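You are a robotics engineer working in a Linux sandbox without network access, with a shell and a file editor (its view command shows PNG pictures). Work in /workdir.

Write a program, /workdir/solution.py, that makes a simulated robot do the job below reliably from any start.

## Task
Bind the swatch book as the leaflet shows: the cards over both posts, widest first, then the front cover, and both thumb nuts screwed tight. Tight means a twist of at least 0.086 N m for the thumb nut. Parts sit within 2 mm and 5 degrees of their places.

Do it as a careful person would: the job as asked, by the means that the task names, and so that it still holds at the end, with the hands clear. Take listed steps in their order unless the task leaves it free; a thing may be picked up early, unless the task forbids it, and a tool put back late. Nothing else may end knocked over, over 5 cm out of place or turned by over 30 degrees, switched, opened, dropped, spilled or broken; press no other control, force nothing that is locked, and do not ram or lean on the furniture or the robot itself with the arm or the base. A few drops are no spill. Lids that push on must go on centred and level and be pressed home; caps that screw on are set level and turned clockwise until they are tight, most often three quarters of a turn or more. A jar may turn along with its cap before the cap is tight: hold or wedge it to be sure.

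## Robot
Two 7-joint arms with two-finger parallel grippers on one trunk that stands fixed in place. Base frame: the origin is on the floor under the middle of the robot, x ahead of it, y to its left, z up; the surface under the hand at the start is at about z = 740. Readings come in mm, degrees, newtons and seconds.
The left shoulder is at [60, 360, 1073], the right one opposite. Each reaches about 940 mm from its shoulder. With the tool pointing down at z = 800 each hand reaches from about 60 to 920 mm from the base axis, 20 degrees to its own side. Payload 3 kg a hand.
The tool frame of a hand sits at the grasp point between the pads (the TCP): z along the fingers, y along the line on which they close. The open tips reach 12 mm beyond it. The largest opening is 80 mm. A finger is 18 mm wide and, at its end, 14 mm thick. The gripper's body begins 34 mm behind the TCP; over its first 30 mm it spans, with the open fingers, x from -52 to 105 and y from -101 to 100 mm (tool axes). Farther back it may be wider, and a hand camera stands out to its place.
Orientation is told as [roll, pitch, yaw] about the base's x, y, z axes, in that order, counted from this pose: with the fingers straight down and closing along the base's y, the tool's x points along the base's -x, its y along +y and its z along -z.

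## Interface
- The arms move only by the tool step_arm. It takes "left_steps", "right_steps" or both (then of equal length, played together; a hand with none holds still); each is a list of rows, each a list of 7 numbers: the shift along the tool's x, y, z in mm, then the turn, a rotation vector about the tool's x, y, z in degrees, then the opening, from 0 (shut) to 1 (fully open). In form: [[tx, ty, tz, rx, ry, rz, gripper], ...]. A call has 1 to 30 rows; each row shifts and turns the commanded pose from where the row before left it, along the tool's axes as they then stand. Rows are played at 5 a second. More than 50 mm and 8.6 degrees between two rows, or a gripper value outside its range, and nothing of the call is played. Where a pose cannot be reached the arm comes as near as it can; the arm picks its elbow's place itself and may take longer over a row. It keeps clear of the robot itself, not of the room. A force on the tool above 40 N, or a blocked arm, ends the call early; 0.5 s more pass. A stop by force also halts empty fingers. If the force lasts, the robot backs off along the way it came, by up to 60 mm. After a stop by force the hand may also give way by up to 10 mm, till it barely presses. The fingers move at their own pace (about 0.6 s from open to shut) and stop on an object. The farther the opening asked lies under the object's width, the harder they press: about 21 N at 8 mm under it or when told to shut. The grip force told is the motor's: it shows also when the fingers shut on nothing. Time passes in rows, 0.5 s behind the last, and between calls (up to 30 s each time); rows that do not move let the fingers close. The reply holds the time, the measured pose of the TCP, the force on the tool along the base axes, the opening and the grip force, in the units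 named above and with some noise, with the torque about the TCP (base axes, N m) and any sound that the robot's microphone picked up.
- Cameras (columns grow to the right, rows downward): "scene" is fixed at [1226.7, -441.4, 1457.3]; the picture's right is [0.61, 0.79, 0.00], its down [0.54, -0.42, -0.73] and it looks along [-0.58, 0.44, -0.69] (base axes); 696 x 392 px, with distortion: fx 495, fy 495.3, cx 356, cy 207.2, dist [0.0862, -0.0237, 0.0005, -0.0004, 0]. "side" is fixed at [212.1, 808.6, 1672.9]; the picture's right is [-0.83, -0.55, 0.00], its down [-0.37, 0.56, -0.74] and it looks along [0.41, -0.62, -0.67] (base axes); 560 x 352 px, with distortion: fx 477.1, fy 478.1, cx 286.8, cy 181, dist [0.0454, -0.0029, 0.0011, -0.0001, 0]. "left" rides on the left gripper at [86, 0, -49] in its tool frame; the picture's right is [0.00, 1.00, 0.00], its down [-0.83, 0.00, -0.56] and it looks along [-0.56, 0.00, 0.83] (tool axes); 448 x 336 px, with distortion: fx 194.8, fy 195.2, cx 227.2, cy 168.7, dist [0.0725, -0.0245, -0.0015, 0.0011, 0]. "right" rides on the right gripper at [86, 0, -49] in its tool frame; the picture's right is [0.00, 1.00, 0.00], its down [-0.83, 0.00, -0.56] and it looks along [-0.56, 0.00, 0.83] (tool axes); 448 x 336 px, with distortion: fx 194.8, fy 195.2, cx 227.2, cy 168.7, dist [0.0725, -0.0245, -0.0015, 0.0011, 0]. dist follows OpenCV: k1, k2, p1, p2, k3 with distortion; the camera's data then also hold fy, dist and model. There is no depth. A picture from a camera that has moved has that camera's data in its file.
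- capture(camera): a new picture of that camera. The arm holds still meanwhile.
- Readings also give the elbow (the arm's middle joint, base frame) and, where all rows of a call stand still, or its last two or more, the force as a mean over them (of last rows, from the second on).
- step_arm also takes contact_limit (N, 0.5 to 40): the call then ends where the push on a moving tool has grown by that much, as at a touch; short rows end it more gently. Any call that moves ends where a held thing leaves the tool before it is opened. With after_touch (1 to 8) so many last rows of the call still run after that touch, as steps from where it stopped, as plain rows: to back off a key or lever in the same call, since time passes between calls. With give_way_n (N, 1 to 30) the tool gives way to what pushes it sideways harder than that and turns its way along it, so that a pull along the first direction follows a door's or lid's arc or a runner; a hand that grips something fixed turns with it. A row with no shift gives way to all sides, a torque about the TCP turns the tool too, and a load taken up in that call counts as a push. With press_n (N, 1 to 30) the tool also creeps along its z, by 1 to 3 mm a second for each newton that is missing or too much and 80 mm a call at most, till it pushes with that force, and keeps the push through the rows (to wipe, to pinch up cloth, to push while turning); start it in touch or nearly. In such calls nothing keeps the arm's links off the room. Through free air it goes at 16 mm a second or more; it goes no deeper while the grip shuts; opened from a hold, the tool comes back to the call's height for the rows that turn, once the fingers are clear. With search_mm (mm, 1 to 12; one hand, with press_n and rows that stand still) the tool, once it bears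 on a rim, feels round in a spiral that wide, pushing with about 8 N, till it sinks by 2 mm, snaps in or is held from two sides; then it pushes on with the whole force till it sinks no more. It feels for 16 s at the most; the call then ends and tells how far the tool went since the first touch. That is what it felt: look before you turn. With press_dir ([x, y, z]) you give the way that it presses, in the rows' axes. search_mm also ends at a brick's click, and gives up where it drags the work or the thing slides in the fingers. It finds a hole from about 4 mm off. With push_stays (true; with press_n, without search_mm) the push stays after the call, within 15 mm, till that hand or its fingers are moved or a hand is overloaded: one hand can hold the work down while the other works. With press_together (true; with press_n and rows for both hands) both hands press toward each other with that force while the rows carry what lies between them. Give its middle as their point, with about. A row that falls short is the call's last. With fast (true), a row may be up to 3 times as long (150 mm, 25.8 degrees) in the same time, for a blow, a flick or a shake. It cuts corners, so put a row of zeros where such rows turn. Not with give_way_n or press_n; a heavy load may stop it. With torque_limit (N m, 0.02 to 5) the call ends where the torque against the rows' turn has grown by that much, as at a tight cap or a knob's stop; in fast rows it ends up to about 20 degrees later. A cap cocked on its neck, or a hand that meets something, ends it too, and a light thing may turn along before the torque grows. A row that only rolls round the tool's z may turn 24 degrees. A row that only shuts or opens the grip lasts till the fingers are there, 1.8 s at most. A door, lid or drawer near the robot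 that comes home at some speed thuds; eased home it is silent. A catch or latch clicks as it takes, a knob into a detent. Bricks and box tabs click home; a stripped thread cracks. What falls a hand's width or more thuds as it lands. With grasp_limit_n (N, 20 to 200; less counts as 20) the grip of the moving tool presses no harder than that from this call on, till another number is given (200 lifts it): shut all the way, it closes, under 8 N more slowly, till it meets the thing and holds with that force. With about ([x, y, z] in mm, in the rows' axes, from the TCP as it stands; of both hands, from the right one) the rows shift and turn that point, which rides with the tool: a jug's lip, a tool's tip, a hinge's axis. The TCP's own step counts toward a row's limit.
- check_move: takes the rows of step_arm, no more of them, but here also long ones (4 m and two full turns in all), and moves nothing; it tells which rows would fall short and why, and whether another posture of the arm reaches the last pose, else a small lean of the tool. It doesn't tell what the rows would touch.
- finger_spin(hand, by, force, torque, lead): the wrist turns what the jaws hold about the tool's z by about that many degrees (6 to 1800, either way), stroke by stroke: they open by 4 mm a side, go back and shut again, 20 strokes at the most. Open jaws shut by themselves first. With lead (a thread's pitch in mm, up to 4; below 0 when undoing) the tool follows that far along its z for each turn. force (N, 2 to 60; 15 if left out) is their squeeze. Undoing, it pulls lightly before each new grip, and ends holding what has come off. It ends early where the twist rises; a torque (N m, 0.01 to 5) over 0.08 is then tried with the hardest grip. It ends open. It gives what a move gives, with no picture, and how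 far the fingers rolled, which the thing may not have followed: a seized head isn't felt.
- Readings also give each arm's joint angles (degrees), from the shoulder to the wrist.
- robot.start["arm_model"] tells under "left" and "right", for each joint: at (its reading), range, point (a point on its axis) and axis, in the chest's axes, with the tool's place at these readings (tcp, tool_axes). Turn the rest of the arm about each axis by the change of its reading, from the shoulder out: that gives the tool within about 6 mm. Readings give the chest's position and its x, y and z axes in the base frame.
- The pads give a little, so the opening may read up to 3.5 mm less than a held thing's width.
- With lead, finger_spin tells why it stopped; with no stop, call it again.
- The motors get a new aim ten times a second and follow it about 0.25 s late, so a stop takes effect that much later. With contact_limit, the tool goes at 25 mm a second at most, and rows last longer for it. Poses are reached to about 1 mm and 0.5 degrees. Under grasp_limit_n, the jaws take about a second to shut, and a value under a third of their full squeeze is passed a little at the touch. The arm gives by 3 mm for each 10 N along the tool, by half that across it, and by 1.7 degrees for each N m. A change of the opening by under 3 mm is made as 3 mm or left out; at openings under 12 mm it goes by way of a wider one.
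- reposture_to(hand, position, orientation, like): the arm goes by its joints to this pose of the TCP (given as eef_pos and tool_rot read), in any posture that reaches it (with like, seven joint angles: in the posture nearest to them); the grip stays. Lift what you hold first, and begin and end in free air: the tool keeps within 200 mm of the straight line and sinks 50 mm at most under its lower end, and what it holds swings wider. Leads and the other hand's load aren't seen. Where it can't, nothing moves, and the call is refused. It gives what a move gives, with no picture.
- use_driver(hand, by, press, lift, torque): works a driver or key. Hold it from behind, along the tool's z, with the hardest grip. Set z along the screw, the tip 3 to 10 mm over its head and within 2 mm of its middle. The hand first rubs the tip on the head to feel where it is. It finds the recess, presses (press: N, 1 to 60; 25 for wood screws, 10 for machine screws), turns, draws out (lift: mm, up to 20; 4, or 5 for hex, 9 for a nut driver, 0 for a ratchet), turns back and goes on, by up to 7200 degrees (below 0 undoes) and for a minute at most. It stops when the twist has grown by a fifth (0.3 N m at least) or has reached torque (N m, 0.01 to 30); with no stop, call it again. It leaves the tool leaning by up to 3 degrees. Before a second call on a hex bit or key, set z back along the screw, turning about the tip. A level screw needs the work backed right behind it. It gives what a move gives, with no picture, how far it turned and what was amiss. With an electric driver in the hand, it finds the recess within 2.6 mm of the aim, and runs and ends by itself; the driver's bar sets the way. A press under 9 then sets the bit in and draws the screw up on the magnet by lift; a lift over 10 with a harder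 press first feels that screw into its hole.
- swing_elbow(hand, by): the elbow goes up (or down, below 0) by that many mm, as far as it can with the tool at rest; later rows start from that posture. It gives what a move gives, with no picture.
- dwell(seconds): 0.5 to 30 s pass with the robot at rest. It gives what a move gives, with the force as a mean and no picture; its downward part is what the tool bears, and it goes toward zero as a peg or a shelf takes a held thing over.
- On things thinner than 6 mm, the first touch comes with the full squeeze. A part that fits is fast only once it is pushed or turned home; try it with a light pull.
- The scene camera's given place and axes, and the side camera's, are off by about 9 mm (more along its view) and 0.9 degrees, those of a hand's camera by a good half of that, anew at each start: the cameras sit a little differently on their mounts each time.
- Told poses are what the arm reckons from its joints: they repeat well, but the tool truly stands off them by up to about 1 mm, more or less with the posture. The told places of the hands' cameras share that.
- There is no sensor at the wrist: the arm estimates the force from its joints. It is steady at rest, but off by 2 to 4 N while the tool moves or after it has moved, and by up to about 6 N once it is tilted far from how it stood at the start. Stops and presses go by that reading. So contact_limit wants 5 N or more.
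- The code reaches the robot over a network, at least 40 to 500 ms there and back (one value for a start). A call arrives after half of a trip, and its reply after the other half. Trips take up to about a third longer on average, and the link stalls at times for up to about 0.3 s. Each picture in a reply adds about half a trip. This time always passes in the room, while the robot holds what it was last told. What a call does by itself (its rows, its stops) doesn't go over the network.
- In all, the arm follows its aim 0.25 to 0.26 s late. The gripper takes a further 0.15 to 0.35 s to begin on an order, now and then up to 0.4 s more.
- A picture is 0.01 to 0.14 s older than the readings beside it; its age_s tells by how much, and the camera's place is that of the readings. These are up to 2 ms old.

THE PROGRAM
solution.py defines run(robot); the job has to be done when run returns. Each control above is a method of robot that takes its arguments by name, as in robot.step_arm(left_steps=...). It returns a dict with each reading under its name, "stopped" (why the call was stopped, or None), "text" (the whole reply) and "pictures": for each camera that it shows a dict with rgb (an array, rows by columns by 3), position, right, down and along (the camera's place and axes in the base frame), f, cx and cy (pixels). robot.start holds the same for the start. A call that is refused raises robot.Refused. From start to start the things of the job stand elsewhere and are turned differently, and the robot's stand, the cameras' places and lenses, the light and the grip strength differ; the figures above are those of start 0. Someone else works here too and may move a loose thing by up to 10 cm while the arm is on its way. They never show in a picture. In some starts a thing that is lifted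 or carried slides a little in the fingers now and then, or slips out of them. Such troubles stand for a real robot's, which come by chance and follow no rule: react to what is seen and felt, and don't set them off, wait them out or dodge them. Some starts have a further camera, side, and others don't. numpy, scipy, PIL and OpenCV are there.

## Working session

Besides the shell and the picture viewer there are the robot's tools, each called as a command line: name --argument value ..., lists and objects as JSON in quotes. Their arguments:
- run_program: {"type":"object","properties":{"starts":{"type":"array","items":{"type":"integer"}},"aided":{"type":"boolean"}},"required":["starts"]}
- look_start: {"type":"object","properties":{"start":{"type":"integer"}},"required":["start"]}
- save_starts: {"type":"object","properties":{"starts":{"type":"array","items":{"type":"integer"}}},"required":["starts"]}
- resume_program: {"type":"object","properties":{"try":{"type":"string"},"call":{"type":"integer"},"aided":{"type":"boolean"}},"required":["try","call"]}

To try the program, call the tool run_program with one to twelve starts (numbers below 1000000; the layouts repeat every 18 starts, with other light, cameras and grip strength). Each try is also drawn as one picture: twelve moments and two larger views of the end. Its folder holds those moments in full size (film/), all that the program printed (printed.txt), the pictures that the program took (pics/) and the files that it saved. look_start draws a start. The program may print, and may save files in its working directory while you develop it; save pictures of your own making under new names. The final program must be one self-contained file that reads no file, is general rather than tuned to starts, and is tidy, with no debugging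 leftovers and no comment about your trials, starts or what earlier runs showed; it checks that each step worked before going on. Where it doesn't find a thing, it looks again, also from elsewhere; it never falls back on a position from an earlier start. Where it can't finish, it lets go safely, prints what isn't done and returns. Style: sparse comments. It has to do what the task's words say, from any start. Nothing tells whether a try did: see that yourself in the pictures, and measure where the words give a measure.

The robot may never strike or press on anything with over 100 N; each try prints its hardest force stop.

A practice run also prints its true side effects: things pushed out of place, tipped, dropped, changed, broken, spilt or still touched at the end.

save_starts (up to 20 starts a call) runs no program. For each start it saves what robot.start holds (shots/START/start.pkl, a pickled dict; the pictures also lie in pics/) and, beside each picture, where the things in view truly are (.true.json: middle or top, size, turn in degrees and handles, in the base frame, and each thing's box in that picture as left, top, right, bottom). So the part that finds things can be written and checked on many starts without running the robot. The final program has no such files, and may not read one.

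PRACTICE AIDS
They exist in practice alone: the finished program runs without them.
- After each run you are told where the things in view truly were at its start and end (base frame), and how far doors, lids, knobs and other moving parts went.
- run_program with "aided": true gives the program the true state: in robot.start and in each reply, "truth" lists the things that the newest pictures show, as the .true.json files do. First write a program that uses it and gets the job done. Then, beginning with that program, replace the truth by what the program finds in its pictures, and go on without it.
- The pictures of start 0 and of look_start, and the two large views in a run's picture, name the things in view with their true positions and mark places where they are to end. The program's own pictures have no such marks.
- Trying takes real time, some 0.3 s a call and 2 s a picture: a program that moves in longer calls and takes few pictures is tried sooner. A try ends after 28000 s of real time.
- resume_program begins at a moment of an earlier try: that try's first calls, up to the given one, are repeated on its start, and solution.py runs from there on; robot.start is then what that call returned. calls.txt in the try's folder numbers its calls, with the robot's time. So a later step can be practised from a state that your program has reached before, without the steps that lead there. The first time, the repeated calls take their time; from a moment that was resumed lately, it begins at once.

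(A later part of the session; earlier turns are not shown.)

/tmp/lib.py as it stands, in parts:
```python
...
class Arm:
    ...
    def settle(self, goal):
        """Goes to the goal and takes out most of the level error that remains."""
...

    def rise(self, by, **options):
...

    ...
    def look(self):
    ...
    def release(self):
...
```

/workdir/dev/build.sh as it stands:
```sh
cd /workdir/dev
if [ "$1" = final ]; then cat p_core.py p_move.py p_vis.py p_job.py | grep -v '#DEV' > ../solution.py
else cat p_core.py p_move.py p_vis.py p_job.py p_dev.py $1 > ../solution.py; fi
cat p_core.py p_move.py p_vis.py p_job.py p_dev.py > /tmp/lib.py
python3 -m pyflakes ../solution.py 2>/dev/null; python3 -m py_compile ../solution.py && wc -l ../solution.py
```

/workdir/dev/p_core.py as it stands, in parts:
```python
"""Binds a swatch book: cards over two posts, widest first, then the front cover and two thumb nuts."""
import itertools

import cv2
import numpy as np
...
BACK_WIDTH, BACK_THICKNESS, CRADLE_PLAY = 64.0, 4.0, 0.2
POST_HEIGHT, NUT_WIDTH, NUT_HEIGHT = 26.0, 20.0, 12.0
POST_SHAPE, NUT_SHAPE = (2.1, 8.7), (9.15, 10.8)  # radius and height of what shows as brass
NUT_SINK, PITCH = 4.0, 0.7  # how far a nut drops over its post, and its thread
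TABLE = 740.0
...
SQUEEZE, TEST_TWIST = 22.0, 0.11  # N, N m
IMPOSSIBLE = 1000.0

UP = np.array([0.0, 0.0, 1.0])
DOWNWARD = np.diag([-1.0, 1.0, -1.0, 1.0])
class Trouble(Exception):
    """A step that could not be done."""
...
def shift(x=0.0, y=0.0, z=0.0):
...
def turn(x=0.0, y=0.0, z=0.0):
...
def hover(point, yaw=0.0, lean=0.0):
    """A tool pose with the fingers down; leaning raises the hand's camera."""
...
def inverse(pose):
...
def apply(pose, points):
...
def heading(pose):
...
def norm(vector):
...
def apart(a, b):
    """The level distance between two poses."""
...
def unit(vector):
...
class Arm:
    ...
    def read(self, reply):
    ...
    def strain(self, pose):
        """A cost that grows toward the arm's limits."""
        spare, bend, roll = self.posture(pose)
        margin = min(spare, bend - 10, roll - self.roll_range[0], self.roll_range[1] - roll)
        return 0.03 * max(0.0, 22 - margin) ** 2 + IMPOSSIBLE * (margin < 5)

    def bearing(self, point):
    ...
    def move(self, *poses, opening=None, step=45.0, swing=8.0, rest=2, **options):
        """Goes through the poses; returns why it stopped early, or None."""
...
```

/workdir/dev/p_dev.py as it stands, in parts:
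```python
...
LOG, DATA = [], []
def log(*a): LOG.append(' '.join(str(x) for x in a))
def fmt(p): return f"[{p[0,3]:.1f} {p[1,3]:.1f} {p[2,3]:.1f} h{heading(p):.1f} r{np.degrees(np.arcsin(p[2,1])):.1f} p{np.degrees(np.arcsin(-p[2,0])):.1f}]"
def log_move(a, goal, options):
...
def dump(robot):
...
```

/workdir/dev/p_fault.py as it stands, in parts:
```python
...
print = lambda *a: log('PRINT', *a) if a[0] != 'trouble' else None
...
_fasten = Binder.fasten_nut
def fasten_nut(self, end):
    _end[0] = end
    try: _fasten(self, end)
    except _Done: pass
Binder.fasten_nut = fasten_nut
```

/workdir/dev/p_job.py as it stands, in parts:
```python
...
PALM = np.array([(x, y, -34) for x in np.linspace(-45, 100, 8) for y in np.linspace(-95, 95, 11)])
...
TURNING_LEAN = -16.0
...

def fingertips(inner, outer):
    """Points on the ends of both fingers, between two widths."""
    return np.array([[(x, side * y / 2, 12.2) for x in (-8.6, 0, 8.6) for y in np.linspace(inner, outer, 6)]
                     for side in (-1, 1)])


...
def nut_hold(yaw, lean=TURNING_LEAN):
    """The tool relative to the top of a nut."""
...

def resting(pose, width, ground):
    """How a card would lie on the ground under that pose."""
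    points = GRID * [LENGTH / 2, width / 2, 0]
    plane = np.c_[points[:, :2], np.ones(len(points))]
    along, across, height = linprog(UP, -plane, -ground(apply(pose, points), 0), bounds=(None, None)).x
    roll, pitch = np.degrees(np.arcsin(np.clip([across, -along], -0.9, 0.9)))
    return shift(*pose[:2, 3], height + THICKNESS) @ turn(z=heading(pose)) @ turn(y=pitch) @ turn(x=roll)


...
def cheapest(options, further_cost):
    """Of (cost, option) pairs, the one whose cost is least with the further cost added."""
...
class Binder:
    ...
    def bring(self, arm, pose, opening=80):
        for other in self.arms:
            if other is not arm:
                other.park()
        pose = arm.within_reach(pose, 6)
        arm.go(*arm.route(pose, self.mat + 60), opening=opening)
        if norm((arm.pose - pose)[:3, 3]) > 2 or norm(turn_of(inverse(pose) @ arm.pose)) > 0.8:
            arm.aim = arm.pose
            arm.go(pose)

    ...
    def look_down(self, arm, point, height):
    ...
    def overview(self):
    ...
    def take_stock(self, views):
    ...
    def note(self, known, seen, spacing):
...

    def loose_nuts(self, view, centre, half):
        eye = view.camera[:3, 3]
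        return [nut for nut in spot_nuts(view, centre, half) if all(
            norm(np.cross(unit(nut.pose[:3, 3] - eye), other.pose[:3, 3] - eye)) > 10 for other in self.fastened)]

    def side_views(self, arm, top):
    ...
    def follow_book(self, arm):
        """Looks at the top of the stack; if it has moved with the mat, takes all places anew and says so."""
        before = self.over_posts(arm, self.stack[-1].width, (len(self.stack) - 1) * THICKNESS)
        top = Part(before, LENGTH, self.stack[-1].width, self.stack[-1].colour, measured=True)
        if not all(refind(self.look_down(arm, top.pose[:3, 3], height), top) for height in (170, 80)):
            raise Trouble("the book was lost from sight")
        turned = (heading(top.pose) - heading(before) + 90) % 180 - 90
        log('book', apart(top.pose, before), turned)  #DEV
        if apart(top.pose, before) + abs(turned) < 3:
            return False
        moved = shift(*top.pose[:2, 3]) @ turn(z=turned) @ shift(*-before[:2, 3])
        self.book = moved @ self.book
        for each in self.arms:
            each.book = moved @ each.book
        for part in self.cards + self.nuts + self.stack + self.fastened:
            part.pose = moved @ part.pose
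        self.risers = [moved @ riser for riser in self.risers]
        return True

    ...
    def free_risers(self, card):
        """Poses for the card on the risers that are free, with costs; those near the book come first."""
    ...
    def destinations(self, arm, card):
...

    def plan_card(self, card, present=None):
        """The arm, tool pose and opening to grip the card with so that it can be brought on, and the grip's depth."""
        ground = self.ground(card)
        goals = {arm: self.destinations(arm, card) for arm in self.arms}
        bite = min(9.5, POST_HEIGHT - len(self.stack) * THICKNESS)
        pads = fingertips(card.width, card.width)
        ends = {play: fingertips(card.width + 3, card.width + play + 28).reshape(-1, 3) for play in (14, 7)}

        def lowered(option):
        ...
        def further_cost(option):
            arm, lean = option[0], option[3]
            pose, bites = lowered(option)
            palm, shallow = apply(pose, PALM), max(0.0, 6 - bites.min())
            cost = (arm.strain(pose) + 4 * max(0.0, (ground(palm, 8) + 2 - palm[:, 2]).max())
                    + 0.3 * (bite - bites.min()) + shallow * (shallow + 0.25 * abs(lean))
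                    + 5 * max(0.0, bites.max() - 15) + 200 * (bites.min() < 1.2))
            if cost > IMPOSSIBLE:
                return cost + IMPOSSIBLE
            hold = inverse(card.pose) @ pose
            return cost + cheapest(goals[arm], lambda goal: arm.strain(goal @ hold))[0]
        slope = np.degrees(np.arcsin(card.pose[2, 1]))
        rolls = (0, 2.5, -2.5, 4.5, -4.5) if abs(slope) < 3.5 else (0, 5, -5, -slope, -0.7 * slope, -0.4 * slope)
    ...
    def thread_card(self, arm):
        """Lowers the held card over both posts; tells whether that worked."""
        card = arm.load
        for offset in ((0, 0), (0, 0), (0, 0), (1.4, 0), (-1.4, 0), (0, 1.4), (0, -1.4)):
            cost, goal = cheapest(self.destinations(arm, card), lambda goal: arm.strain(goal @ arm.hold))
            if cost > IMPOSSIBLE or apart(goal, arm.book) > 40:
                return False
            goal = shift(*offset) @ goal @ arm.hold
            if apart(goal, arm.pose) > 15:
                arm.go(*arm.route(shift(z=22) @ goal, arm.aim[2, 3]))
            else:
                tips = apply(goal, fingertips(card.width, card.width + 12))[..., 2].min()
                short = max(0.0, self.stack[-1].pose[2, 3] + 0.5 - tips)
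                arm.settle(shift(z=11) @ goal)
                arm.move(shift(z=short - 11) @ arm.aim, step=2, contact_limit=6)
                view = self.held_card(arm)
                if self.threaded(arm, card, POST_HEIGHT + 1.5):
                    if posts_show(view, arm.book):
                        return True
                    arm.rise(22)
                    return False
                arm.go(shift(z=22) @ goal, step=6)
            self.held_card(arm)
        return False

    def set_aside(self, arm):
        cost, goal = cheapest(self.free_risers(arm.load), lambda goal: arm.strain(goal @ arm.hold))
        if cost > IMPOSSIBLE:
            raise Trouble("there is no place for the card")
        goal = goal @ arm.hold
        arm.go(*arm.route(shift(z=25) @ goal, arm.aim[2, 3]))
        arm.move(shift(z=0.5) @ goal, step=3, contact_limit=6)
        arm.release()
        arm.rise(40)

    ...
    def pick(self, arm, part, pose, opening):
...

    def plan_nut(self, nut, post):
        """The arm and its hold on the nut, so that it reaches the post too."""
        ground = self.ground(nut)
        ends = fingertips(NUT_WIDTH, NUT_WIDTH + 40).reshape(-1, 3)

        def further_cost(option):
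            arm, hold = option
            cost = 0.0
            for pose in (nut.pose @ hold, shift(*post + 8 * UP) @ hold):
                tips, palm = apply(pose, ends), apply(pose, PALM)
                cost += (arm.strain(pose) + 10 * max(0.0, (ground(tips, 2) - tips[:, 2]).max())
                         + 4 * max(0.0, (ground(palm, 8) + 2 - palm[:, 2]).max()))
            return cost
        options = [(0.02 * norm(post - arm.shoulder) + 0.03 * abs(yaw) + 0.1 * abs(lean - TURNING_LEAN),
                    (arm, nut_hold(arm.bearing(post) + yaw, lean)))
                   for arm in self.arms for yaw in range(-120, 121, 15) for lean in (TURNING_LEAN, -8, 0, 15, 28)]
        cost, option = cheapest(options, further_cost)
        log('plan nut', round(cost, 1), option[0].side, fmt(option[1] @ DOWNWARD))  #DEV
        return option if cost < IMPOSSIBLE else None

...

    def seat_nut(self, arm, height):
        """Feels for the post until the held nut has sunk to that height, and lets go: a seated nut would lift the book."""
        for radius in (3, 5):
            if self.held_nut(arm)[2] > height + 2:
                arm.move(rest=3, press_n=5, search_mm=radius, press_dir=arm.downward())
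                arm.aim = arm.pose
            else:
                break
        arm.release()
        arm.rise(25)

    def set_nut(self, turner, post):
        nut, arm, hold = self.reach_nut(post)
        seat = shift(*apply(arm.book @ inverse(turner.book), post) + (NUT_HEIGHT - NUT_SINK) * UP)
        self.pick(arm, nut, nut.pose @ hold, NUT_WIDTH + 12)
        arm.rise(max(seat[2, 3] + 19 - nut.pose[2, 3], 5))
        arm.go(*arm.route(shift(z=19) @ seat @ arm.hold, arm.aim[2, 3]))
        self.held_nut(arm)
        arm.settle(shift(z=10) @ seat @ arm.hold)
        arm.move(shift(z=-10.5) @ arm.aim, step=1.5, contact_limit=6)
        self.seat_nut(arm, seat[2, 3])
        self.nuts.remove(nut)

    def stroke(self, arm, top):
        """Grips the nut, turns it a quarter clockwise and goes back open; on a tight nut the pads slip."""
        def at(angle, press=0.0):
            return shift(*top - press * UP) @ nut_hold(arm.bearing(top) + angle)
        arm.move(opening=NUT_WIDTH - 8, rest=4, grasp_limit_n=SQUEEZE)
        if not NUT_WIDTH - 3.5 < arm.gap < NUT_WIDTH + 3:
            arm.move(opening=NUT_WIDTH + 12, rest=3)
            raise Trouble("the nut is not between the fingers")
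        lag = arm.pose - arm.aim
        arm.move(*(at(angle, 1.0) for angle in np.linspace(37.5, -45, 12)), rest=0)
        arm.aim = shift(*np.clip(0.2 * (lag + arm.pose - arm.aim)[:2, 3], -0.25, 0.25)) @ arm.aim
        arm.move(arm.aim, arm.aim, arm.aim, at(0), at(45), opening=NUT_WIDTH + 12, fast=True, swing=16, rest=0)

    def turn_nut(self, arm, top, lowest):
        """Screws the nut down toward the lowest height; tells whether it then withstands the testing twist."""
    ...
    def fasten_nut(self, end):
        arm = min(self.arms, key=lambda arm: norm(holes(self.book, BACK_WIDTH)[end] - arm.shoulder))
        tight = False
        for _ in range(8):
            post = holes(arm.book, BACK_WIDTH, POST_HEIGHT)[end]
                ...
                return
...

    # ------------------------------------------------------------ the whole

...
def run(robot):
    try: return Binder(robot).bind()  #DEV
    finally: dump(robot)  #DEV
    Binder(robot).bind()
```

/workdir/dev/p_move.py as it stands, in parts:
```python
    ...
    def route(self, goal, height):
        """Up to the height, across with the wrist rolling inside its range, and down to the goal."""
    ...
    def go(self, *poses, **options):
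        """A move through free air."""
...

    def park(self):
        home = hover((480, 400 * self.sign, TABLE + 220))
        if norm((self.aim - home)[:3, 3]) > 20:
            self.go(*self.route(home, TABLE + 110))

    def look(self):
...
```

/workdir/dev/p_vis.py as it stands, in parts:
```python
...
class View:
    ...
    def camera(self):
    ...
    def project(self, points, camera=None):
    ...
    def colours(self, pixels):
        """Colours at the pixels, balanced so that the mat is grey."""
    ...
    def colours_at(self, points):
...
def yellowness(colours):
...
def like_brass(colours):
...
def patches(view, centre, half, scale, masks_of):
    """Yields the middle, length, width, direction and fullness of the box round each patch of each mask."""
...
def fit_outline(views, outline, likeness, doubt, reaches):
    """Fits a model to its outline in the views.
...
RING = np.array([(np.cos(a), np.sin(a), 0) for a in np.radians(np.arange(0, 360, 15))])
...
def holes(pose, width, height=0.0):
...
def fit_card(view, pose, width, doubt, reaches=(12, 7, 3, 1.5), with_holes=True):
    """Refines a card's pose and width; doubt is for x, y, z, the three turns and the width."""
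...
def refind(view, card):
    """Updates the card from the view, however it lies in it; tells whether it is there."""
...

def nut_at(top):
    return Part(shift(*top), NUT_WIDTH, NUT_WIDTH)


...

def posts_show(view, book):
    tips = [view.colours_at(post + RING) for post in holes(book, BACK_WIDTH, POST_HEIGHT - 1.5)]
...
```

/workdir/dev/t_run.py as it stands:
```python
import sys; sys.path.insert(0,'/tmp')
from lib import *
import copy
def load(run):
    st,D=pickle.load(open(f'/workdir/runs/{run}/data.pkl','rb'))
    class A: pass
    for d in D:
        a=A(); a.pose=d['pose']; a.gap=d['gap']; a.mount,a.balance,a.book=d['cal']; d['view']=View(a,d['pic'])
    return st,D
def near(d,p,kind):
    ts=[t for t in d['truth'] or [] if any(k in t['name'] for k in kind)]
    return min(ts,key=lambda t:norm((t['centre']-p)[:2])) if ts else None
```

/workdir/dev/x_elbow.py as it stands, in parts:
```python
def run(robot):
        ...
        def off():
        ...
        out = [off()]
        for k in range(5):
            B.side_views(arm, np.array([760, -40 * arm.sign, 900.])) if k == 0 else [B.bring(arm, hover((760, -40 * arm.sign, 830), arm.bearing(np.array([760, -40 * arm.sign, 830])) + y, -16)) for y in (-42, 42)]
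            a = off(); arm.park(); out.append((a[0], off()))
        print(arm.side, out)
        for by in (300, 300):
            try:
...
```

```bash
cd /workdir; python3 - <<'EOF'
p='/workdir/dev/p_move.py'; s=open(p).read()
def rep(a,b,cnt=1):
    global s
    assert s.count(a)==cnt,(a,s.count(a))
    s=s.replace(a,b)
rep('''    def park(self):
        home = hover((480, 400 * self.sign, TABLE + 220))
        if norm((self.aim - home)[:3, 3]) > 20:
            self.go(*self.route(home, TABLE + 110))
''','''    def elbow_swing(self):
        """How far the elbow has drifted to the side."""
        wrist = apply(self.pose, -self.hand_length * UP) - self.shoulder
        return abs((self.reply[self.side + "_elbow"] - self.shoulder) @ unit(np.cross(UP, wrist)))

    def park(self):
        """Clears the way for the other arm, and brings the elbow back up."""
        place = [600, 380 * self.sign, TABLE + 240]
        if norm(self.aim[:3, 3] - place) > 20:
            self.go(*self.route(hover(place), TABLE + 110))
        if self.elbow_swing() > 25:
            log('elbow', self.elbow_swing())  #DEV
            self.read(self.robot.reposture_to(hand=self.side, position=place, orientation=[0, 0, 0], like=ELBOW_UP))
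            self.aim = hover(place)
            log_move(self, self.aim, {})  #DEV
''')
open(p,'w').write(s)
p='/workdir/dev/p_core.py'; s=open(p).read()
rep("IMPOSSIBLE = 1000.0\n","ELBOW_UP = [0, 6, 0, 124, 0, 50, 0]\nIMPOSSIBLE = 1000.0\n")
open(p,'w').write(s)
p='/workdir/dev/p_job.py'; s=open(p).read()
rep('''        for other in self.arms:
            if other is not arm:
                other.park()
''','''        for each in self.arms:
            if each is not arm or arm.elbow_swing() > 50:
                each.park()
''')
open(p,'w').write(s)
p='/workdir/dev/x_elbow.py'; s=open(p).read()
s=s[:s.index("        for by in")]+"    dump(robot)\n"
s=s.replace("range(5)","range(8)").replace("out.append((a[0], off()))","out.append((a[0], off()[0]))")
open(p,'w').write(s)
EOF
sh dev/build.sh x_elbow.py; python3 - <<'EOF'
import pickle
for s in range(18):
    d=pickle.load(open(f'/workdir/shots/{s}/start.pkl','rb'))
    if s%3==0: print(s,d['left_eef_pos'],d['left_joint angles'],d['right_eef_pos'],d['right_joint angles'])
EOF
```

```text
1293 ../solution.py
0 [630.8, 186.2, 1048.6] [11.4, 9.5, 5.8, 109.8, -1.1, 60.8, 17.6] [610.2, -342.1, 981.5] [1.8, 6.6, 0.0, 124.3, 0.0, 49.1, 1.9]
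3 [580.7, 276.3, 998.2] [5.0, 1.6, 4.2, 128.1, -0.2, 50.3, 9.3] [516.3, -251.1, 1023.4] [8.4, -10.0, 4.9, 137.5, 1.1, 52.5, 12.6]
6 [633.7, 213.8, 1060.8] [9.0, 8.1, 5.5, 109.8, -0.9, 62.1, 14.9] [595.8, -330.4, 998.9] [4.0, 2.9, -0.8, 126.2, 0.1, 50.8, 3.1]
9 [548.8, 188.6, 1006.3] [13.5, -0.6, 5.8, 129.4, 0.1, 51.2, 19.3] [540.7, -369.1, 1035.4] [-0.3, -9.1, -0.7, 134.6, -0.3, 54.2, -1.1]
12 [494.1, 224.7, 1029.6] [9.3, -13.1, 7.9, 139.6, 2.2, 53.5, 15.6] [619.6, -229.4, 1051.1] [7.8, 5.7, 5.5, 114.4, -0.7, 60.0, 13.5]
15 [564.5, 255.9, 1047.9] [4.4, -4.1, 7.1, 127.0, 0.6, 57.1, 11.1] [517.6, -217.7, 1020.7] [11.8, -8.2, 5.4, 135.9, 1.0, 52.2, 16.7]
```

run_program --starts '[34]' --aided true

```text
start 34: the program ran to its end; ended at 194 s after 57 calls; force stops 0; side effects: none; picture: runs/022_start34/film.png
truly, at the start (base frame, mm): purple swatch card middle [710.0, -205.0, 755.0], turned 0.0 degrees; orange swatch card middle [615.0, 295.0, 755.0], turned -90.0 degrees; green swatch card middle [805.0, 295.0, 755.0], turned -90.0 degrees; yellow swatch card middle [710.0, -295.0, 755.0], turned 0.0 degrees; red swatch card middle [710.0, -115.0, 755.0], turned 0.0 degrees; front cover middle [710.0, 295.0, 755.0], turned -90.0 degrees; thumb nut middle [625.0, 92.0, 752.0], turned -90.0 degrees; thumb nut middle [625.0, -2.0, 752.0], turned -90.0 degrees; swatch project board middle [710.0, 45.0, 747.0], turned -90.0 degrees; back cover middle [740.0, 45.0, 761.0], turned -90.0 degrees; swatch book leaflet middle [992.0, 31.0, 873.0], turned -94.0 degrees
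truly, at the end (base frame, mm): purple swatch card middle [710.0, -205.0, 755.0], turned 0.0 degrees; orange swatch card middle [615.0, 295.0, 755.0], turned -90.0 degrees; green swatch card middle [805.0, 295.0, 755.0], turned -90.0 degrees; yellow swatch card middle [710.0, -295.0, 755.0], turned 0.0 degrees; red swatch card middle [710.0, -115.0, 755.0], turned 0.0 degrees; front cover middle [710.0, 295.0, 755.0], turned -90.0 degrees; thumb nut middle [625.0, 92.0, 752.0], turned -90.0 degrees; thumb nut middle [625.0, -2.0, 752.0], turned -90.0 degrees; swatch project board middle [710.0, 45.0, 747.0], turned -90.0 degrees; back cover middle [740.0, 45.0, 761.0], turned -90.0 degrees
left [(5, [200.0, 333.0, 1367.0]), (-7, -4), (-25, -10), (-45, -17), (-60, -2), (-16, -6), (-33, -12), (-49, -21), (-63, -2)]
right [(2, [170.0, -362.0, 1380.0]), (-44, -4), (-61, -10), (-72, -18), (-81, 0), (-50, -5), (-63, -13), (-77, -21), (-85, 0)]
```

```bash
cd /workdir; grep -B1 -A2 '^elbow' runs/022_start34/log.txt | cut -c1-190 | head -24
```

```text
   . l 48.5 [599.0, 379.9, 981.2] [0.2, -0.2, 0.2] e [-1.  -0.1  1.2] F [-0.7, -1.1, 0.0] g 79.9 0.0 E [170, 338, 1380]
elbow 25.808732963800928
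   . l 50.6 [599.7, 380.1, 980.1] [-0.1, -0.2, 0.0] e [-0.3  0.1  0.1] F [-0.7, -1.0, -0.6] g 79.9 0.1 E [170, 362, 1380]
   . l 54.4 [759.3, -39.8, 830.2] [-0.2, -15.8, -71.6] e [-0.7  0.2  0.2] F [-0.8, -0.4, -0.4] g 79.9 0.0 E [356, 249, 1155]
--
   . l 96.3 [598.5, 379.4, 981.0] [0.0, -0.1, -0.1] e [-1.5 -0.6  1. ] F [-0.4, -1.1, -0.4] g 79.9 0.0 E [170, 334, 1380]
elbow 29.867221050517784
   . l 98.5 [600.3, 380.3, 980.0] [-0.1, 0.3, 0.0] e [0.3 0.3 0. ] F [-0.7, 0.4, -0.4] g 79.9 0.0 E [171, 362, 1380]
   . r 102.5 [758.7, 40.7, 929.3] [0.1, -16.2, -12.4] e [-0.5  0.5 -0.8] F [-1.7, -0.8, -0.2] g 59.9 0.1 E [311, -202, 1209]
--
   . r 144.6 [599.9, -380.6, 979.3] [0.1, 0.0, 0.0] e [-0.1 -0.6 -0.7] F [-0.5, -1.6, -1.2] g 79.9 0.0 E [170, -394, 1379]
elbow 29.53072722601635
   . r 146.8 [600.1, -379.8, 979.8] [0.0, -0.1, 0.1] e [ 0.1  0.2 -0.2] F [-1.1, -0.7, -1.3] g 79.9 0.1 E [170, -364, 1380]
   . r 150.6 [759.5, 39.3, 829.6] [0.2, -15.8, -12.2] e [-0.5 -0.7 -0.4] F [-1.2, -1.0, -0.9] g 79.9 0.1 E [327, -194, 1161]
--
   . r 192.1 [599.3, -381.3, 978.8] [-0.1, 0.1, -0.1] e [-0.7 -1.3 -1.2] F [-0.3, -0.9, -1.1] g 79.9 0.0 E [169, -397, 1378]
elbow 32.56584106642926
   . r 194.4 [600.1, -380.7, 979.9] [0.2, -0.1, 0.0] e [ 0.1 -0.7 -0.1] F [0.5, -0.7, -2.0] g 79.9 0.1 E [170, -364, 1380]
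```

```bash
cd /workdir; python3 - <<'EOF'
def rep(a,b,cnt=1):
    global s
    assert s.count(a)==cnt,(a,s.count(a))
    s=s.replace(a,b)
p='/workdir/dev/p_core.py'; s=open(p).read()
rep("import itertools\n","import itertools\nfrom collections import namedtuple\n")
rep('''        """A cost that grows toward the arm's limits."""''','''        """A cost that grows toward the arm's limits and toward the other arm."""''')
rep('''        margin = min(spare, bend - 10, roll - self.roll_range[0], self.roll_range[1] - roll)
''','''        low, high = self.roll_range
        margin = min(spare, bend - 10, roll - low, high - roll, 200 + self.sign * pose[1, 3])
''')
open(p,'w').write(s)

p='/workdir/dev/p_vis.py'; s=open(p).read()
a=s.index('def nut_at(top)'); b=s.index('def posts_show')
s=s[:a]+'''Brass = namedtuple("Brass", "top axis share")


class Nut(Part):
    """Its pose is as if it stood upright about its middle; its axis points away from its bore."""

    def __init__(self, top, axis=UP, trust=1.0):
        super().__init__(shift(*top), NUT_WIDTH, NUT_WIDTH, trust=trust)
        self.axis = axis

    @property
    def top(self):
        return self.pose[:3, 3]

    def tipped(self):
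        return self.axis[2] < np.cos(np.radians(7))

    def caps(self, post):
        return norm((self.top - post)[:2]) < 6 and self.axis[2] > 0.95


def fit_brass(views, top, shape, doubt, reaches=(7, 4, 2), slant=(0, 0)):
    """Refines a brass cylinder of that radius and height; with five doubts, it may tip about its middle."""
    half = shape[1] / 2 * UP
    body = np.vstack([shape[0] * RING + half, shape[0] * RING - half])

    def placed(values):
        return shift(*top - half + values[:3]) @ turn(*slant) @ turn(*values[3:])

    def outline(view, values):
        pixels = view.project(apply(placed(values), body))
        hull = cv2.convexHull(pixels.astype(np.float32), returnPoints=False)[:, 0]
        loop = np.r_[hull, hull[0]]
        sides = np.diff(pixels[loop], axis=0)
        run = np.r_[0, np.cumsum(np.linalg.norm(sides, axis=1))]
        marks = (np.arange(48) + 0.5) / 48 * run[-1]
        points = np.stack([np.interp(marks, run, column) for column in body[loop].T], 1)
        return lambda trial: apply(placed(trial), points), unit(sides[np.searchsorted(run, marks) - 1, ::-1] * [1, -1])
    values, share = fit_outline(views, outline, like_brass, doubt, reaches)
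    return Brass(top + values[:3], placed(values)[:3, 2], share)


def best_of(fits):
    return max(fits, key=lambda fit: fit.share)


def away_from_bore(views, fit):
    """The axis of a nut, turned by whether the face best seen is dark in its middle."""
    middle = fit.top - NUT_SHAPE[1] / 2 * UP
    view, axis = max(itertools.product(views, (fit.axis, -fit.axis)),
                     key=lambda pair: unit(pair[0].camera[:3, 3] - middle) @ pair[1])
    ring = RING[:, :2] @ np.linalg.svd(axis[None])[2][1:]
    face = middle + NUT_HEIGHT / 2 * axis + np.multiply.outer([0.7, 1.6, 2.5, 5.5], ring)
    light = view.colours(view.project(face))[..., 0]
    log('bore', round(float(light[:3].min() / np.median(light[3])), 2))  #DEV
    return -axis if light[:3].min() < 0.55 * np.median(light[3]) else axis


def find_nut(views, top):
    """The nut at about that place, however it lies, or None."""
    fit = best_of(fit_brass(views, top + height * UP, NUT_SHAPE, (6, 6, 5)) for height in (0, -5, 5, -12, 12))
    if fit.share < 0.8:
        slants = [(0, 0), *70 * RING[::4, :2]]
        tipped = best_of(fit_brass(views, fit.top, NUT_SHAPE, (6, 6, 5, 30, 30), slant=slant) for slant in slants)
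        log('tipped?', round(fit.share, 2), round(tipped.share, 2), tipped.axis)  #DEV
        fit = tipped if tipped.share > fit.share + 0.1 else fit
    log('nut', fit.top, round(fit.share, 2))  #DEV
    return Nut(fit.top, away_from_bore(views, fit)) if fit.share > 0.45 else None


def spot_nuts(view, centre, half, least):
    """The nuts whose tops are at about the centre's height, and of whose outline at least that share agrees."""
    def masks(flat):
        yellow = yellowness(flat) * (like_brass(flat) > 0)
        return (yellow > level for level in (0.3, 0.45, 0.6, 0.8, 1.0))
    tried = []
    for middle, length, width, _, _ in patches(view, centre - UP * NUT_HEIGHT / 2, half, 1.5, masks):
        if 12 < width < 30 and 15 < length < 52 and all(norm(middle - other) > 3 for other in tried):
            tried.append(middle)
            fit = fit_brass([view], middle + UP * NUT_HEIGHT / 2, NUT_SHAPE, (8, 8, 1), (4, 2.5, 1.5))
            face = view.colours_at(fit.top + 5 * RING)
            if fit.share > least and len(face) and yellowness(face).max() > 0.7:
                yield Nut(fit.top, trust=fit.share + 0.3)


'''+s[b:]
open(p,'w').write(s)

p='/workdir/dev/p_job.py'; s=open(p).read()
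rep("arm.elbow_swing() > 50","arm.elbow_swing() > 100")
rep('''    def loose_nuts(self, view, centre, half):
        eye = view.camera[:3, 3]
        return [nut for nut in spot_nuts(view, centre, half) if all(
            norm(np.cross(unit(nut.pose[:3, 3] - eye), other.pose[:3, 3] - eye)) > 10 for other in self.fastened)]
''','''    def loose_nuts(self, view, centre, half, least=0.45):
        eye = view.camera[:3, 3]
        return [nut for nut in spot_nuts(view, centre, half, least)
                if all(norm(np.cross(unit(nut.top - eye), other.top - eye)) > 10 for other in self.fastened)]
''')
rep('''        if not all(refind(self.look_down(arm, top.pose[:3, 3], height), top) for height in (170, 80)):
            raise Trouble("the book was lost from sight")
        turned = (heading(top.pose) - heading(before) + 90) % 180 - 90
        log('book', apart(top.pose, before), turned)  #DEV
        if apart(top.pose, before) + abs(turned) < 3:
            return False
        moved = shift(*top.pose[:2, 3]) @ turn(z=turned) @ shift(*-before[:2, 3])
''','''        view = self.look_down(arm, before[:3, 3], 130)
        if not refind(view, top):
            raise Trouble("the book was lost from sight")
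        level = shift(*top.pose[:2, 3], before[2, 3]) @ turn(z=heading(top.pose))
        now = fit_card(view, level, top.width, (10, 10, 0.02, 0.02, 0.02, 10, 0.02))[0]
        turned = (heading(now) - heading(before) + 90) % 180 - 90
        log('book', apart(now, before), turned)  #DEV
        if apart(now, before) + abs(turned) < 3:
            return False
        moved = shift(*now[:2, 3]) @ turn(z=turned) @ shift(*-before[:2, 3])
''')
rep('''    def plan_card(self''','''    def shortfall(self, card, tool):
        """How far above that tool pose the fingers meet the stack."""
        tips = apply(tool, fingertips(card.width, card.width + 12))[..., 2].min()
        return max(0.0, self.stack[-1].pose[2, 3] + 0.5 - tips) if apart(tool, self.book) < 70 else 0.0

    def best_goal(self, arm, card, hold, goals):
        return cheapest(goals, lambda goal: arm.strain(goal @ hold) + 100 * (self.shortfall(card, goal @ hold) > 4.8))

    def plan_card(self''')
rep('''            hold = inverse(card.pose) @ pose
            return cost + cheapest(goals[arm], lambda goal: arm.strain(goal @ hold))[0]
''','''            return cost + self.best_goal(arm, card, inverse(card.pose) @ pose, goals[arm])[0]
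''')
rep("cheapest(self.destinations(arm, card), lambda goal: arm.strain(goal @ arm.hold))","self.best_goal(arm, card, arm.hold, self.destinations(arm, card))")
rep('''                tips = apply(goal, fingertips(card.width, card.width + 12))[..., 2].min()
                short = max(0.0, self.stack[-1].pose[2, 3] + 0.5 - tips)
                arm.settle(shift(z=11) @ goal)
                arm.move(shift(z=short - 11) @ arm.aim''','''                arm.settle(shift(z=11) @ goal)
                arm.move(shift(z=self.shortfall(card, goal) - 11) @ arm.aim''')
rep("cheapest(self.free_risers(arm.load), lambda goal: arm.strain(goal @ arm.hold))","self.best_goal(arm, arm.load, arm.hold, self.free_risers(arm.load))")

a=s.index('    def plan_nut(self'); b=s.index('    def seat_nut(self')
s=s[:a]+'''    def plan_nut(self, nut, post, present=None):
        """The arm and the tool pose to grip the nut with, so that it can be set on the post or else righted."""
        ground = self.ground(nut)

        def further_cost(option):
            arm, hold = option
            lift = headroom(nut.pose @ hold, ground)
            cost = arm.strain(nut.pose @ hold) + 4 * lift + 20 * max(0.0, lift - 5) + 100 * abs(hold[:3, 1] @ nut.axis)
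            if nut.tipped():
                return cost + righting(nut, hold)[0]
            seat = shift(*post + (NUT_HEIGHT - NUT_SINK) * UP) @ hold
            return cost + min(60.0, arm.strain(seat) + 10 * headroom(seat, ground))
        options = [(0.02 * norm(post - arm.shoulder) + 0.03 * abs(yaw) + 0.1 * abs(lean - TURNING_LEAN)
                    + 15 * (arm is not present), (arm, nut_hold(arm.bearing(post) + yaw, lean)))
                   for arm in self.arms for yaw in range(-135, 136, 15) for lean in (TURNING_LEAN, -8, 0, 15, 28)]
        cost, (arm, hold) = cheapest(options, further_cost)
        log('plan nut', round(cost, 1), arm.side, fmt(hold @ DOWNWARD), round(headroom(nut.pose @ hold, ground), 1), nut.axis)  #DEV
        if cost > IMPOSSIBLE:
            return None, None
        return arm, shift(z=min(7.0, headroom(nut.pose @ hold, ground))) @ nut.pose @ hold

    def reach_nut(self, post):
        """Finds the loose nut nearest to the post and measures it; returns it with the arm and tool pose for it."""
        for _ in range(10):
            if not self.nuts:
                self.take_stock(self.overview())
                continue
            nut = min(self.nuts, key=lambda nut: norm(nut.top - post))
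            self.nuts.remove(nut)
            arm = self.plan_nut(nut, post)[0]
            if arm is None:
                continue
            view, seen = self.look_down(arm, nut.top, 110), []
            levels = [np.r_[nut.top[:2], self.mat + NUT_HEIGHT + step] for step in (0, 11, 22)]
            self.note(seen, [other for level in levels for other in self.loose_nuts(view, level, 120, 0.3)], 19)
            guess = min((other.top for other in seen), key=lambda top: norm(top - nut.top), default=nut.top)
            nut = find_nut(self.side_views(arm, guess), guess)
            if nut:
                self.nuts = [nut] + [other for other in self.nuts if apart(other.pose, nut.pose) > 19]
                chosen, pose = self.plan_nut(nut, post, arm)
                if chosen is arm:
                    return nut, arm, pose
        raise Trouble("no loose nut was found within reach")

    def right_nut(self, arm):
        """Sets the held nut down on the open mat, turned toward upright as far as the hand can lean."""
        nut, ground = arm.load, self.ground(arm.load)
        lean, middle = righting(nut, arm.pose)[1], apply(inverse(arm.hold), -NUT_HEIGHT / 2 * UP)
        goals = []
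        for along, across, yaw in itertools.product((-70, -35, 0, 35, 70), (-100, -135), range(-135, 136, 15)):
            spot = np.r_[apply(self.book, (along, across, 0))[:2], self.mat + NUT_HEIGHT]
            goal = hover(spot, arm.bearing(spot) + yaw, lean) @ shift(*-middle)
            lift = headroom(goal, ground)
            crowded = any(norm((other.top - spot)[:2]) < 55 for other in self.nuts if other is not nut)
            goals.append((arm.strain(goal) + 4 * lift + 0.02 * abs(yaw) + 50 * crowded, shift(z=lift) @ goal))
        goal = min(goals, key=lambda entry: entry[0])[1]
        log('right nut', nut.axis, lean, fmt(goal @ DOWNWARD), round(min(g[0] for g in goals), 1))  #DEV
        arm.go(*arm.route(shift(z=25) @ goal, self.mat + 75))
        arm.move(goal, step=3, contact_limit=8)
        arm.release()
        arm.rise(45)
        nut.pose, nut.axis = shift(*nut.top[:2], self.mat + NUT_HEIGHT), UP

    def held_nut(self, arm):
        """Measures how deep the nut sits in the fingers; returns its top."""
        guess, view = (arm.pose @ inverse(arm.hold))[:3, 3], arm.look()
        fit = best_of(fit_brass([view], guess + height * UP, NUT_SHAPE, (0.15, 0.15, 5)) for height in (0, -4, -8, 3))
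        log('held nut', fit.top, round(fit.share, 2))  #DEV
        if arm.gap < NUT_WIDTH - 5.5:
            raise Trouble("the nut slipped")
        if fit.share > 0.42:
            arm.hold = shift(z=guess[2] - fit.top[2]) @ arm.hold
        return (arm.pose @ inverse(arm.hold))[:3, 3]

'''+s[b:]
a=s.index('    def set_nut(self'); b=s.index('    def stroke(self')
s=s[:a]+'''    def set_nut(self, turner, post):
        nut, arm, pose = self.reach_nut(post)
        if nut.caps(post):
            return
        seat = shift(*apply(arm.book @ inverse(turner.book), post) + (NUT_HEIGHT - NUT_SINK) * UP)
        self.pick(arm, nut, pose, NUT_WIDTH + 12)
        arm.rise(max(seat[2, 3] + 19 - nut.top[2], 5))
        if nut.tipped() or arm.strain(seat @ arm.hold) > IMPOSSIBLE:
            self.right_nut(arm)
            return
        arm.go(*arm.route(shift(z=19) @ seat @ arm.hold, arm.aim[2, 3]))
        self.held_nut(arm)
        arm.settle(shift(z=10) @ seat @ arm.hold)
        arm.move(shift(z=-10.5) @ arm.aim, step=1.5, contact_limit=6)
        self.seat_nut(arm, seat[2, 3])

'''+s[b:]
a=s.index('    def fasten_nut(self'); b=s.index('    # ------------------------------------------------------------ the whole')
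s=s[:a]+'''    def fasten_nut(self, end):
        arm = min(self.arms, key=lambda arm: norm(holes(self.book, BACK_WIDTH)[end] - arm.shoulder))
        tight = False
        for _ in range(9):
            post = holes(arm.book, BACK_WIDTH, POST_HEIGHT)[end]
            seated, lowest = post[2] + NUT_HEIGHT - NUT_SINK, self.stack[-1].pose[2, 3] + NUT_HEIGHT
            views = self.side_views(arm, post + 4 * UP)
            nut = find_nut(views, post + 7 * UP)
            if nut is None or not nut.caps(post):
                self.note(self.nuts, [nut] if nut else [], 5)
                tip = fit_brass(views, post - UP, POST_SHAPE, (6, 6, 3))
                log('post', post, tip.top, round(tip.share, 2))  #DEV
                if nut is None and tip.share > 0.38 and norm(tip.top - post) < 4:
                    self.set_nut(arm, np.r_[tip.top[:2], post[2]])
                elif not self.follow_book(arm):
                    self.set_nut(arm, post)
            elif nut.top[2] > seated + 2.4:
                self.pick(arm, nut, nut.pose @ nut_hold(arm.bearing(post)), NUT_WIDTH + 12)
                self.seat_nut(arm, seated)
            elif tight and nut.top[2] < lowest + 1.6:
                self.nuts = [other for other in self.nuts if apart(other.pose, nut.pose) > 19]
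                self.fastened.append(nut)
                return
            else:
                tight = self.turn_nut(arm, nut.top + np.clip(post - nut.top, -0.4, 0.4) * [1, 1, 0], lowest)
        raise Trouble("the nut did not get tight")

'''+s[b:]
rep('''def resting(''','''def headroom(tool, ground):
    """How far a hand that is open round a nut must rise from that pose to be clear."""
    tips, palm = apply(tool, fingertips(NUT_WIDTH, NUT_WIDTH + 40)).reshape(-1, 3), apply(tool, PALM)
    return max(0.0, (ground(tips, 1.5) + 0.5 - tips[:, 2]).max(), (ground(palm, 8) + 2 - palm[:, 2]).max())


def righting(nut, tool):
    """The cost and the lean at which a nut, gripped with the tool so turned, comes nearest to upright."""
    axis = nut.axis @ tool[:3, :3]
    return min((0.4 * np.degrees(np.arccos(np.clip(hover(UP, 0, lean)[2, :3] @ axis, -1, 1))) + 0.2 * abs(lean), lean)
               for lean in range(-16, 49, 8))


def resting(''')
rep("def fingertips(inner, outer):","@functools.lru_cache\ndef fingertips(inner, outer):")
open(p,'w').write(s)
p='/workdir/dev/p_core.py'; s=open(p).read()
rep("import itertools\n","import functools\nimport itertools\n")
open(p,'w').write(s)
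EOF
sed -i 's/nut_at(/Nut(/g' dev/p_fault.py dev/t_push.py; sed -i 's/    self.fastened.append(Nut(top)); raise _Done/    self.fastened.append(Nut(top)); self.nuts = [n for n in self.nuts if norm(n.top - top) > 19]; raise _Done/' dev/p_fault.py; sh dev/build.sh
cat > dev/t_nut2.py <<'EOF'
from t_run import *
rng=np.random.default_rng(0)
for run in sys.argv[1:]:
    st,D=load(run); i=0; done=set(); ok=0; n=0; bores=[]; shares=[]
    while i<len(D)-1:
        if D[i]['tag']=='side_views' and D[i+1]['tag']=='side_views':
            t=near(D[i],D[i]['pose'][:3,3],['nut']); v=[D[i]['view'],D[i+1]['view']]
            there=t is not None and norm((t['centre']-D[i]['pose'][:3,3])[:2])<15
            key=(tuple(t['centre']),t['tilt'],D[i]['side']) if there else (tuple((D[i]['pose'][:2,3]/20).round()),)
            if key not in done:
                done.add(key); LOG.clear(); t0=time.time()
                g=np.array(t['centre'])+6*UP+rng.normal(0,[3,3,5]) if there else np.r_[D[i]['pose'][:2,3],783]
                nut=find_nut(v,g); n+=1
                tl=nut and np.degrees(np.arccos(nut.axis[2]))
                if (not there and nut is None) or (there and nut and t['tilt']<2 and tl==0):
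                    ok+=1
                    if nut: bores+= [float(l.split()[1]) for l in LOG if l.startswith('bore')]
                    else: shares+=[float(LOG[-1].split()[-1])]
                else: print(run[9:],i,there and (t['centre'],t['tilt']),'=>',nut and (nut.top-6*UP).round(),nut and round(tl),[l[:17] if l[0]=='t' else l for l in LOG if l[0]!='n'],round(time.time()-t0,1))
            i+=1
        i+=1
    print(run,ok,'/',n,'plain; min bore',min(bores,default=None),'max share on empty',max(shares,default=None))
EOF
cd dev; python3 t_nut2.py 020_start32 020_start34 020_start43 020_start45 013_start1 013_start2 014_start19 014_start22 014_start23 014_start25 014_start27 012_start0 012_start3
```

```text
1367 ../solution.py
32 71 ([758.0, 139.0, 758.0], 13) => [758. 138. 759.] 15 ['tipped? 0.46 0.62', 'bore 0.98'] 0.4
32 79 ([751.0, 109.0, 756.0], 2) => [751. 108. 757.] 0 ['tipped? 0.71 0.7 ', 'bore 0.98'] 0.4
32 84 ([758.0, 140.0, 758.0], 13) => [758. 138. 759.] 0 ['tipped? 0.59 0.67', 'bore 0.98'] 0.4
32 92 ([758.0, 140.0, 758.0], 12) => [757. 139. 759.] 17 ['tipped? 0.45 0.66', 'bore 0.98'] 0.4
020_start32 4 / 8 plain; min bore 0.99 max share on empty 0.11
34 76 ([746.0, 99.0, 774.0], 0) => [747. 100. 773.] 64 ['tipped? 0.55 0.69', 'bore 0.8'] 0.4
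34 87 ([709.0, 60.0, 758.0], 18) => [710.  60. 758.] 0 ['tipped? 0.51 0.57', 'bore 0.96'] 0.4
34 100 ([780.0, 101.0, 759.0], 92) => [781. 101. 758.] 163 ['tipped? 0.39 0.49', 'bore 0.21'] 0.4
34 103 ([715.0, 101.0, 760.0], 29) => [714. 101. 760.] 76 ['tipped? 0.49 0.61', 'bore 0.97'] 0.4
020_start34 4 / 8 plain; min bore 0.98 max share on empty 0.17
43 76 ([697.0, 129.0, 756.0], 180) => [697. 129. 755.] 180 ['tipped? 0.79 0.76', 'bore 0.12'] 0.4
43 81 ([758.0, 154.0, 778.0], 140) => [758. 154. 778.] 121 ['tipped? 0.51 0.65', 'bore 0.45'] 0.4
43 91 ([749.0, 146.0, 777.0], 28) => [749. 146. 777.] 25 ['tipped? 0.51 0.78', 'bore 1.0'] 0.4
43 96 ([754.0, 178.0, 759.0], 87) => [753. 178. 760.] 91 ['tipped? 0.51 0.61', 'bore 0.05'] 0.4
020_start43 4 / 8 plain; min bore 0.98 max share on empty 0.08
45 109 ([675.0, -8.0, 752.0], 0) => [675.  -9. 752.] 6 ['tipped? 0.78 0.89', 'bore 0.98'] 0.4
45 119 ([754.0, -6.0, 760.0], 92) => [754.  -6. 759.] 91 ['tipped? 0.43 0.57', 'bore 0.98'] 0.4
020_start45 7 / 9 plain; min bore 0.98 max share on empty 0.18
1 112 ([757.0, 139.0, 756.0], 2) => [757. 139. 757.] 0 ['tipped? 0.69 0.77', 'bore 0.99'] 0.3
1 126 ([722.0, 45.0, 752.0], 0) => [723.  45. 752.] 7 ['tipped? 0.77 0.88', 'bore 0.99'] 0.3
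1 184 False => [815. 146. 778.] 0 ['bore 0.99'] 0.1
1 189 ([814.0, 29.0, 781.0], 3) => [815.  29. 781.] 0 ['tipped? 0.78 0.88', 'bore 0.99'] 0.4
013_start1 8 / 12 plain; min bore 0.99 max share on empty 0.36
2 90 ([697.0, -82.0, 756.0], 0) => [697. -83. 756.] 9 ['tipped? 0.58 0.74', 'bore 0.99'] 0.3
013_start2 3 / 4 plain; min bore 0.99 max share on empty 0.19
014_start19 10 / 10 plain; min bore 0.98 max share on empty 0.16
014_start22 10 / 10 plain; min bore 0.97 max share on empty 0.1
014_start23 10 / 10 plain; min bore 0.97 max share on empty 0.12
014_start25 10 / 10 plain; min bore 0.97 max share on empty 0.14
014_start27 11 / 11 plain; min bore 0.96 max share on empty 0.1
012_start0 10 / 10 plain; min bore 0.98 max share on empty 0.12
012_start3 10 / 10 plain; min bore 0.98 max share on empty 0.15
```

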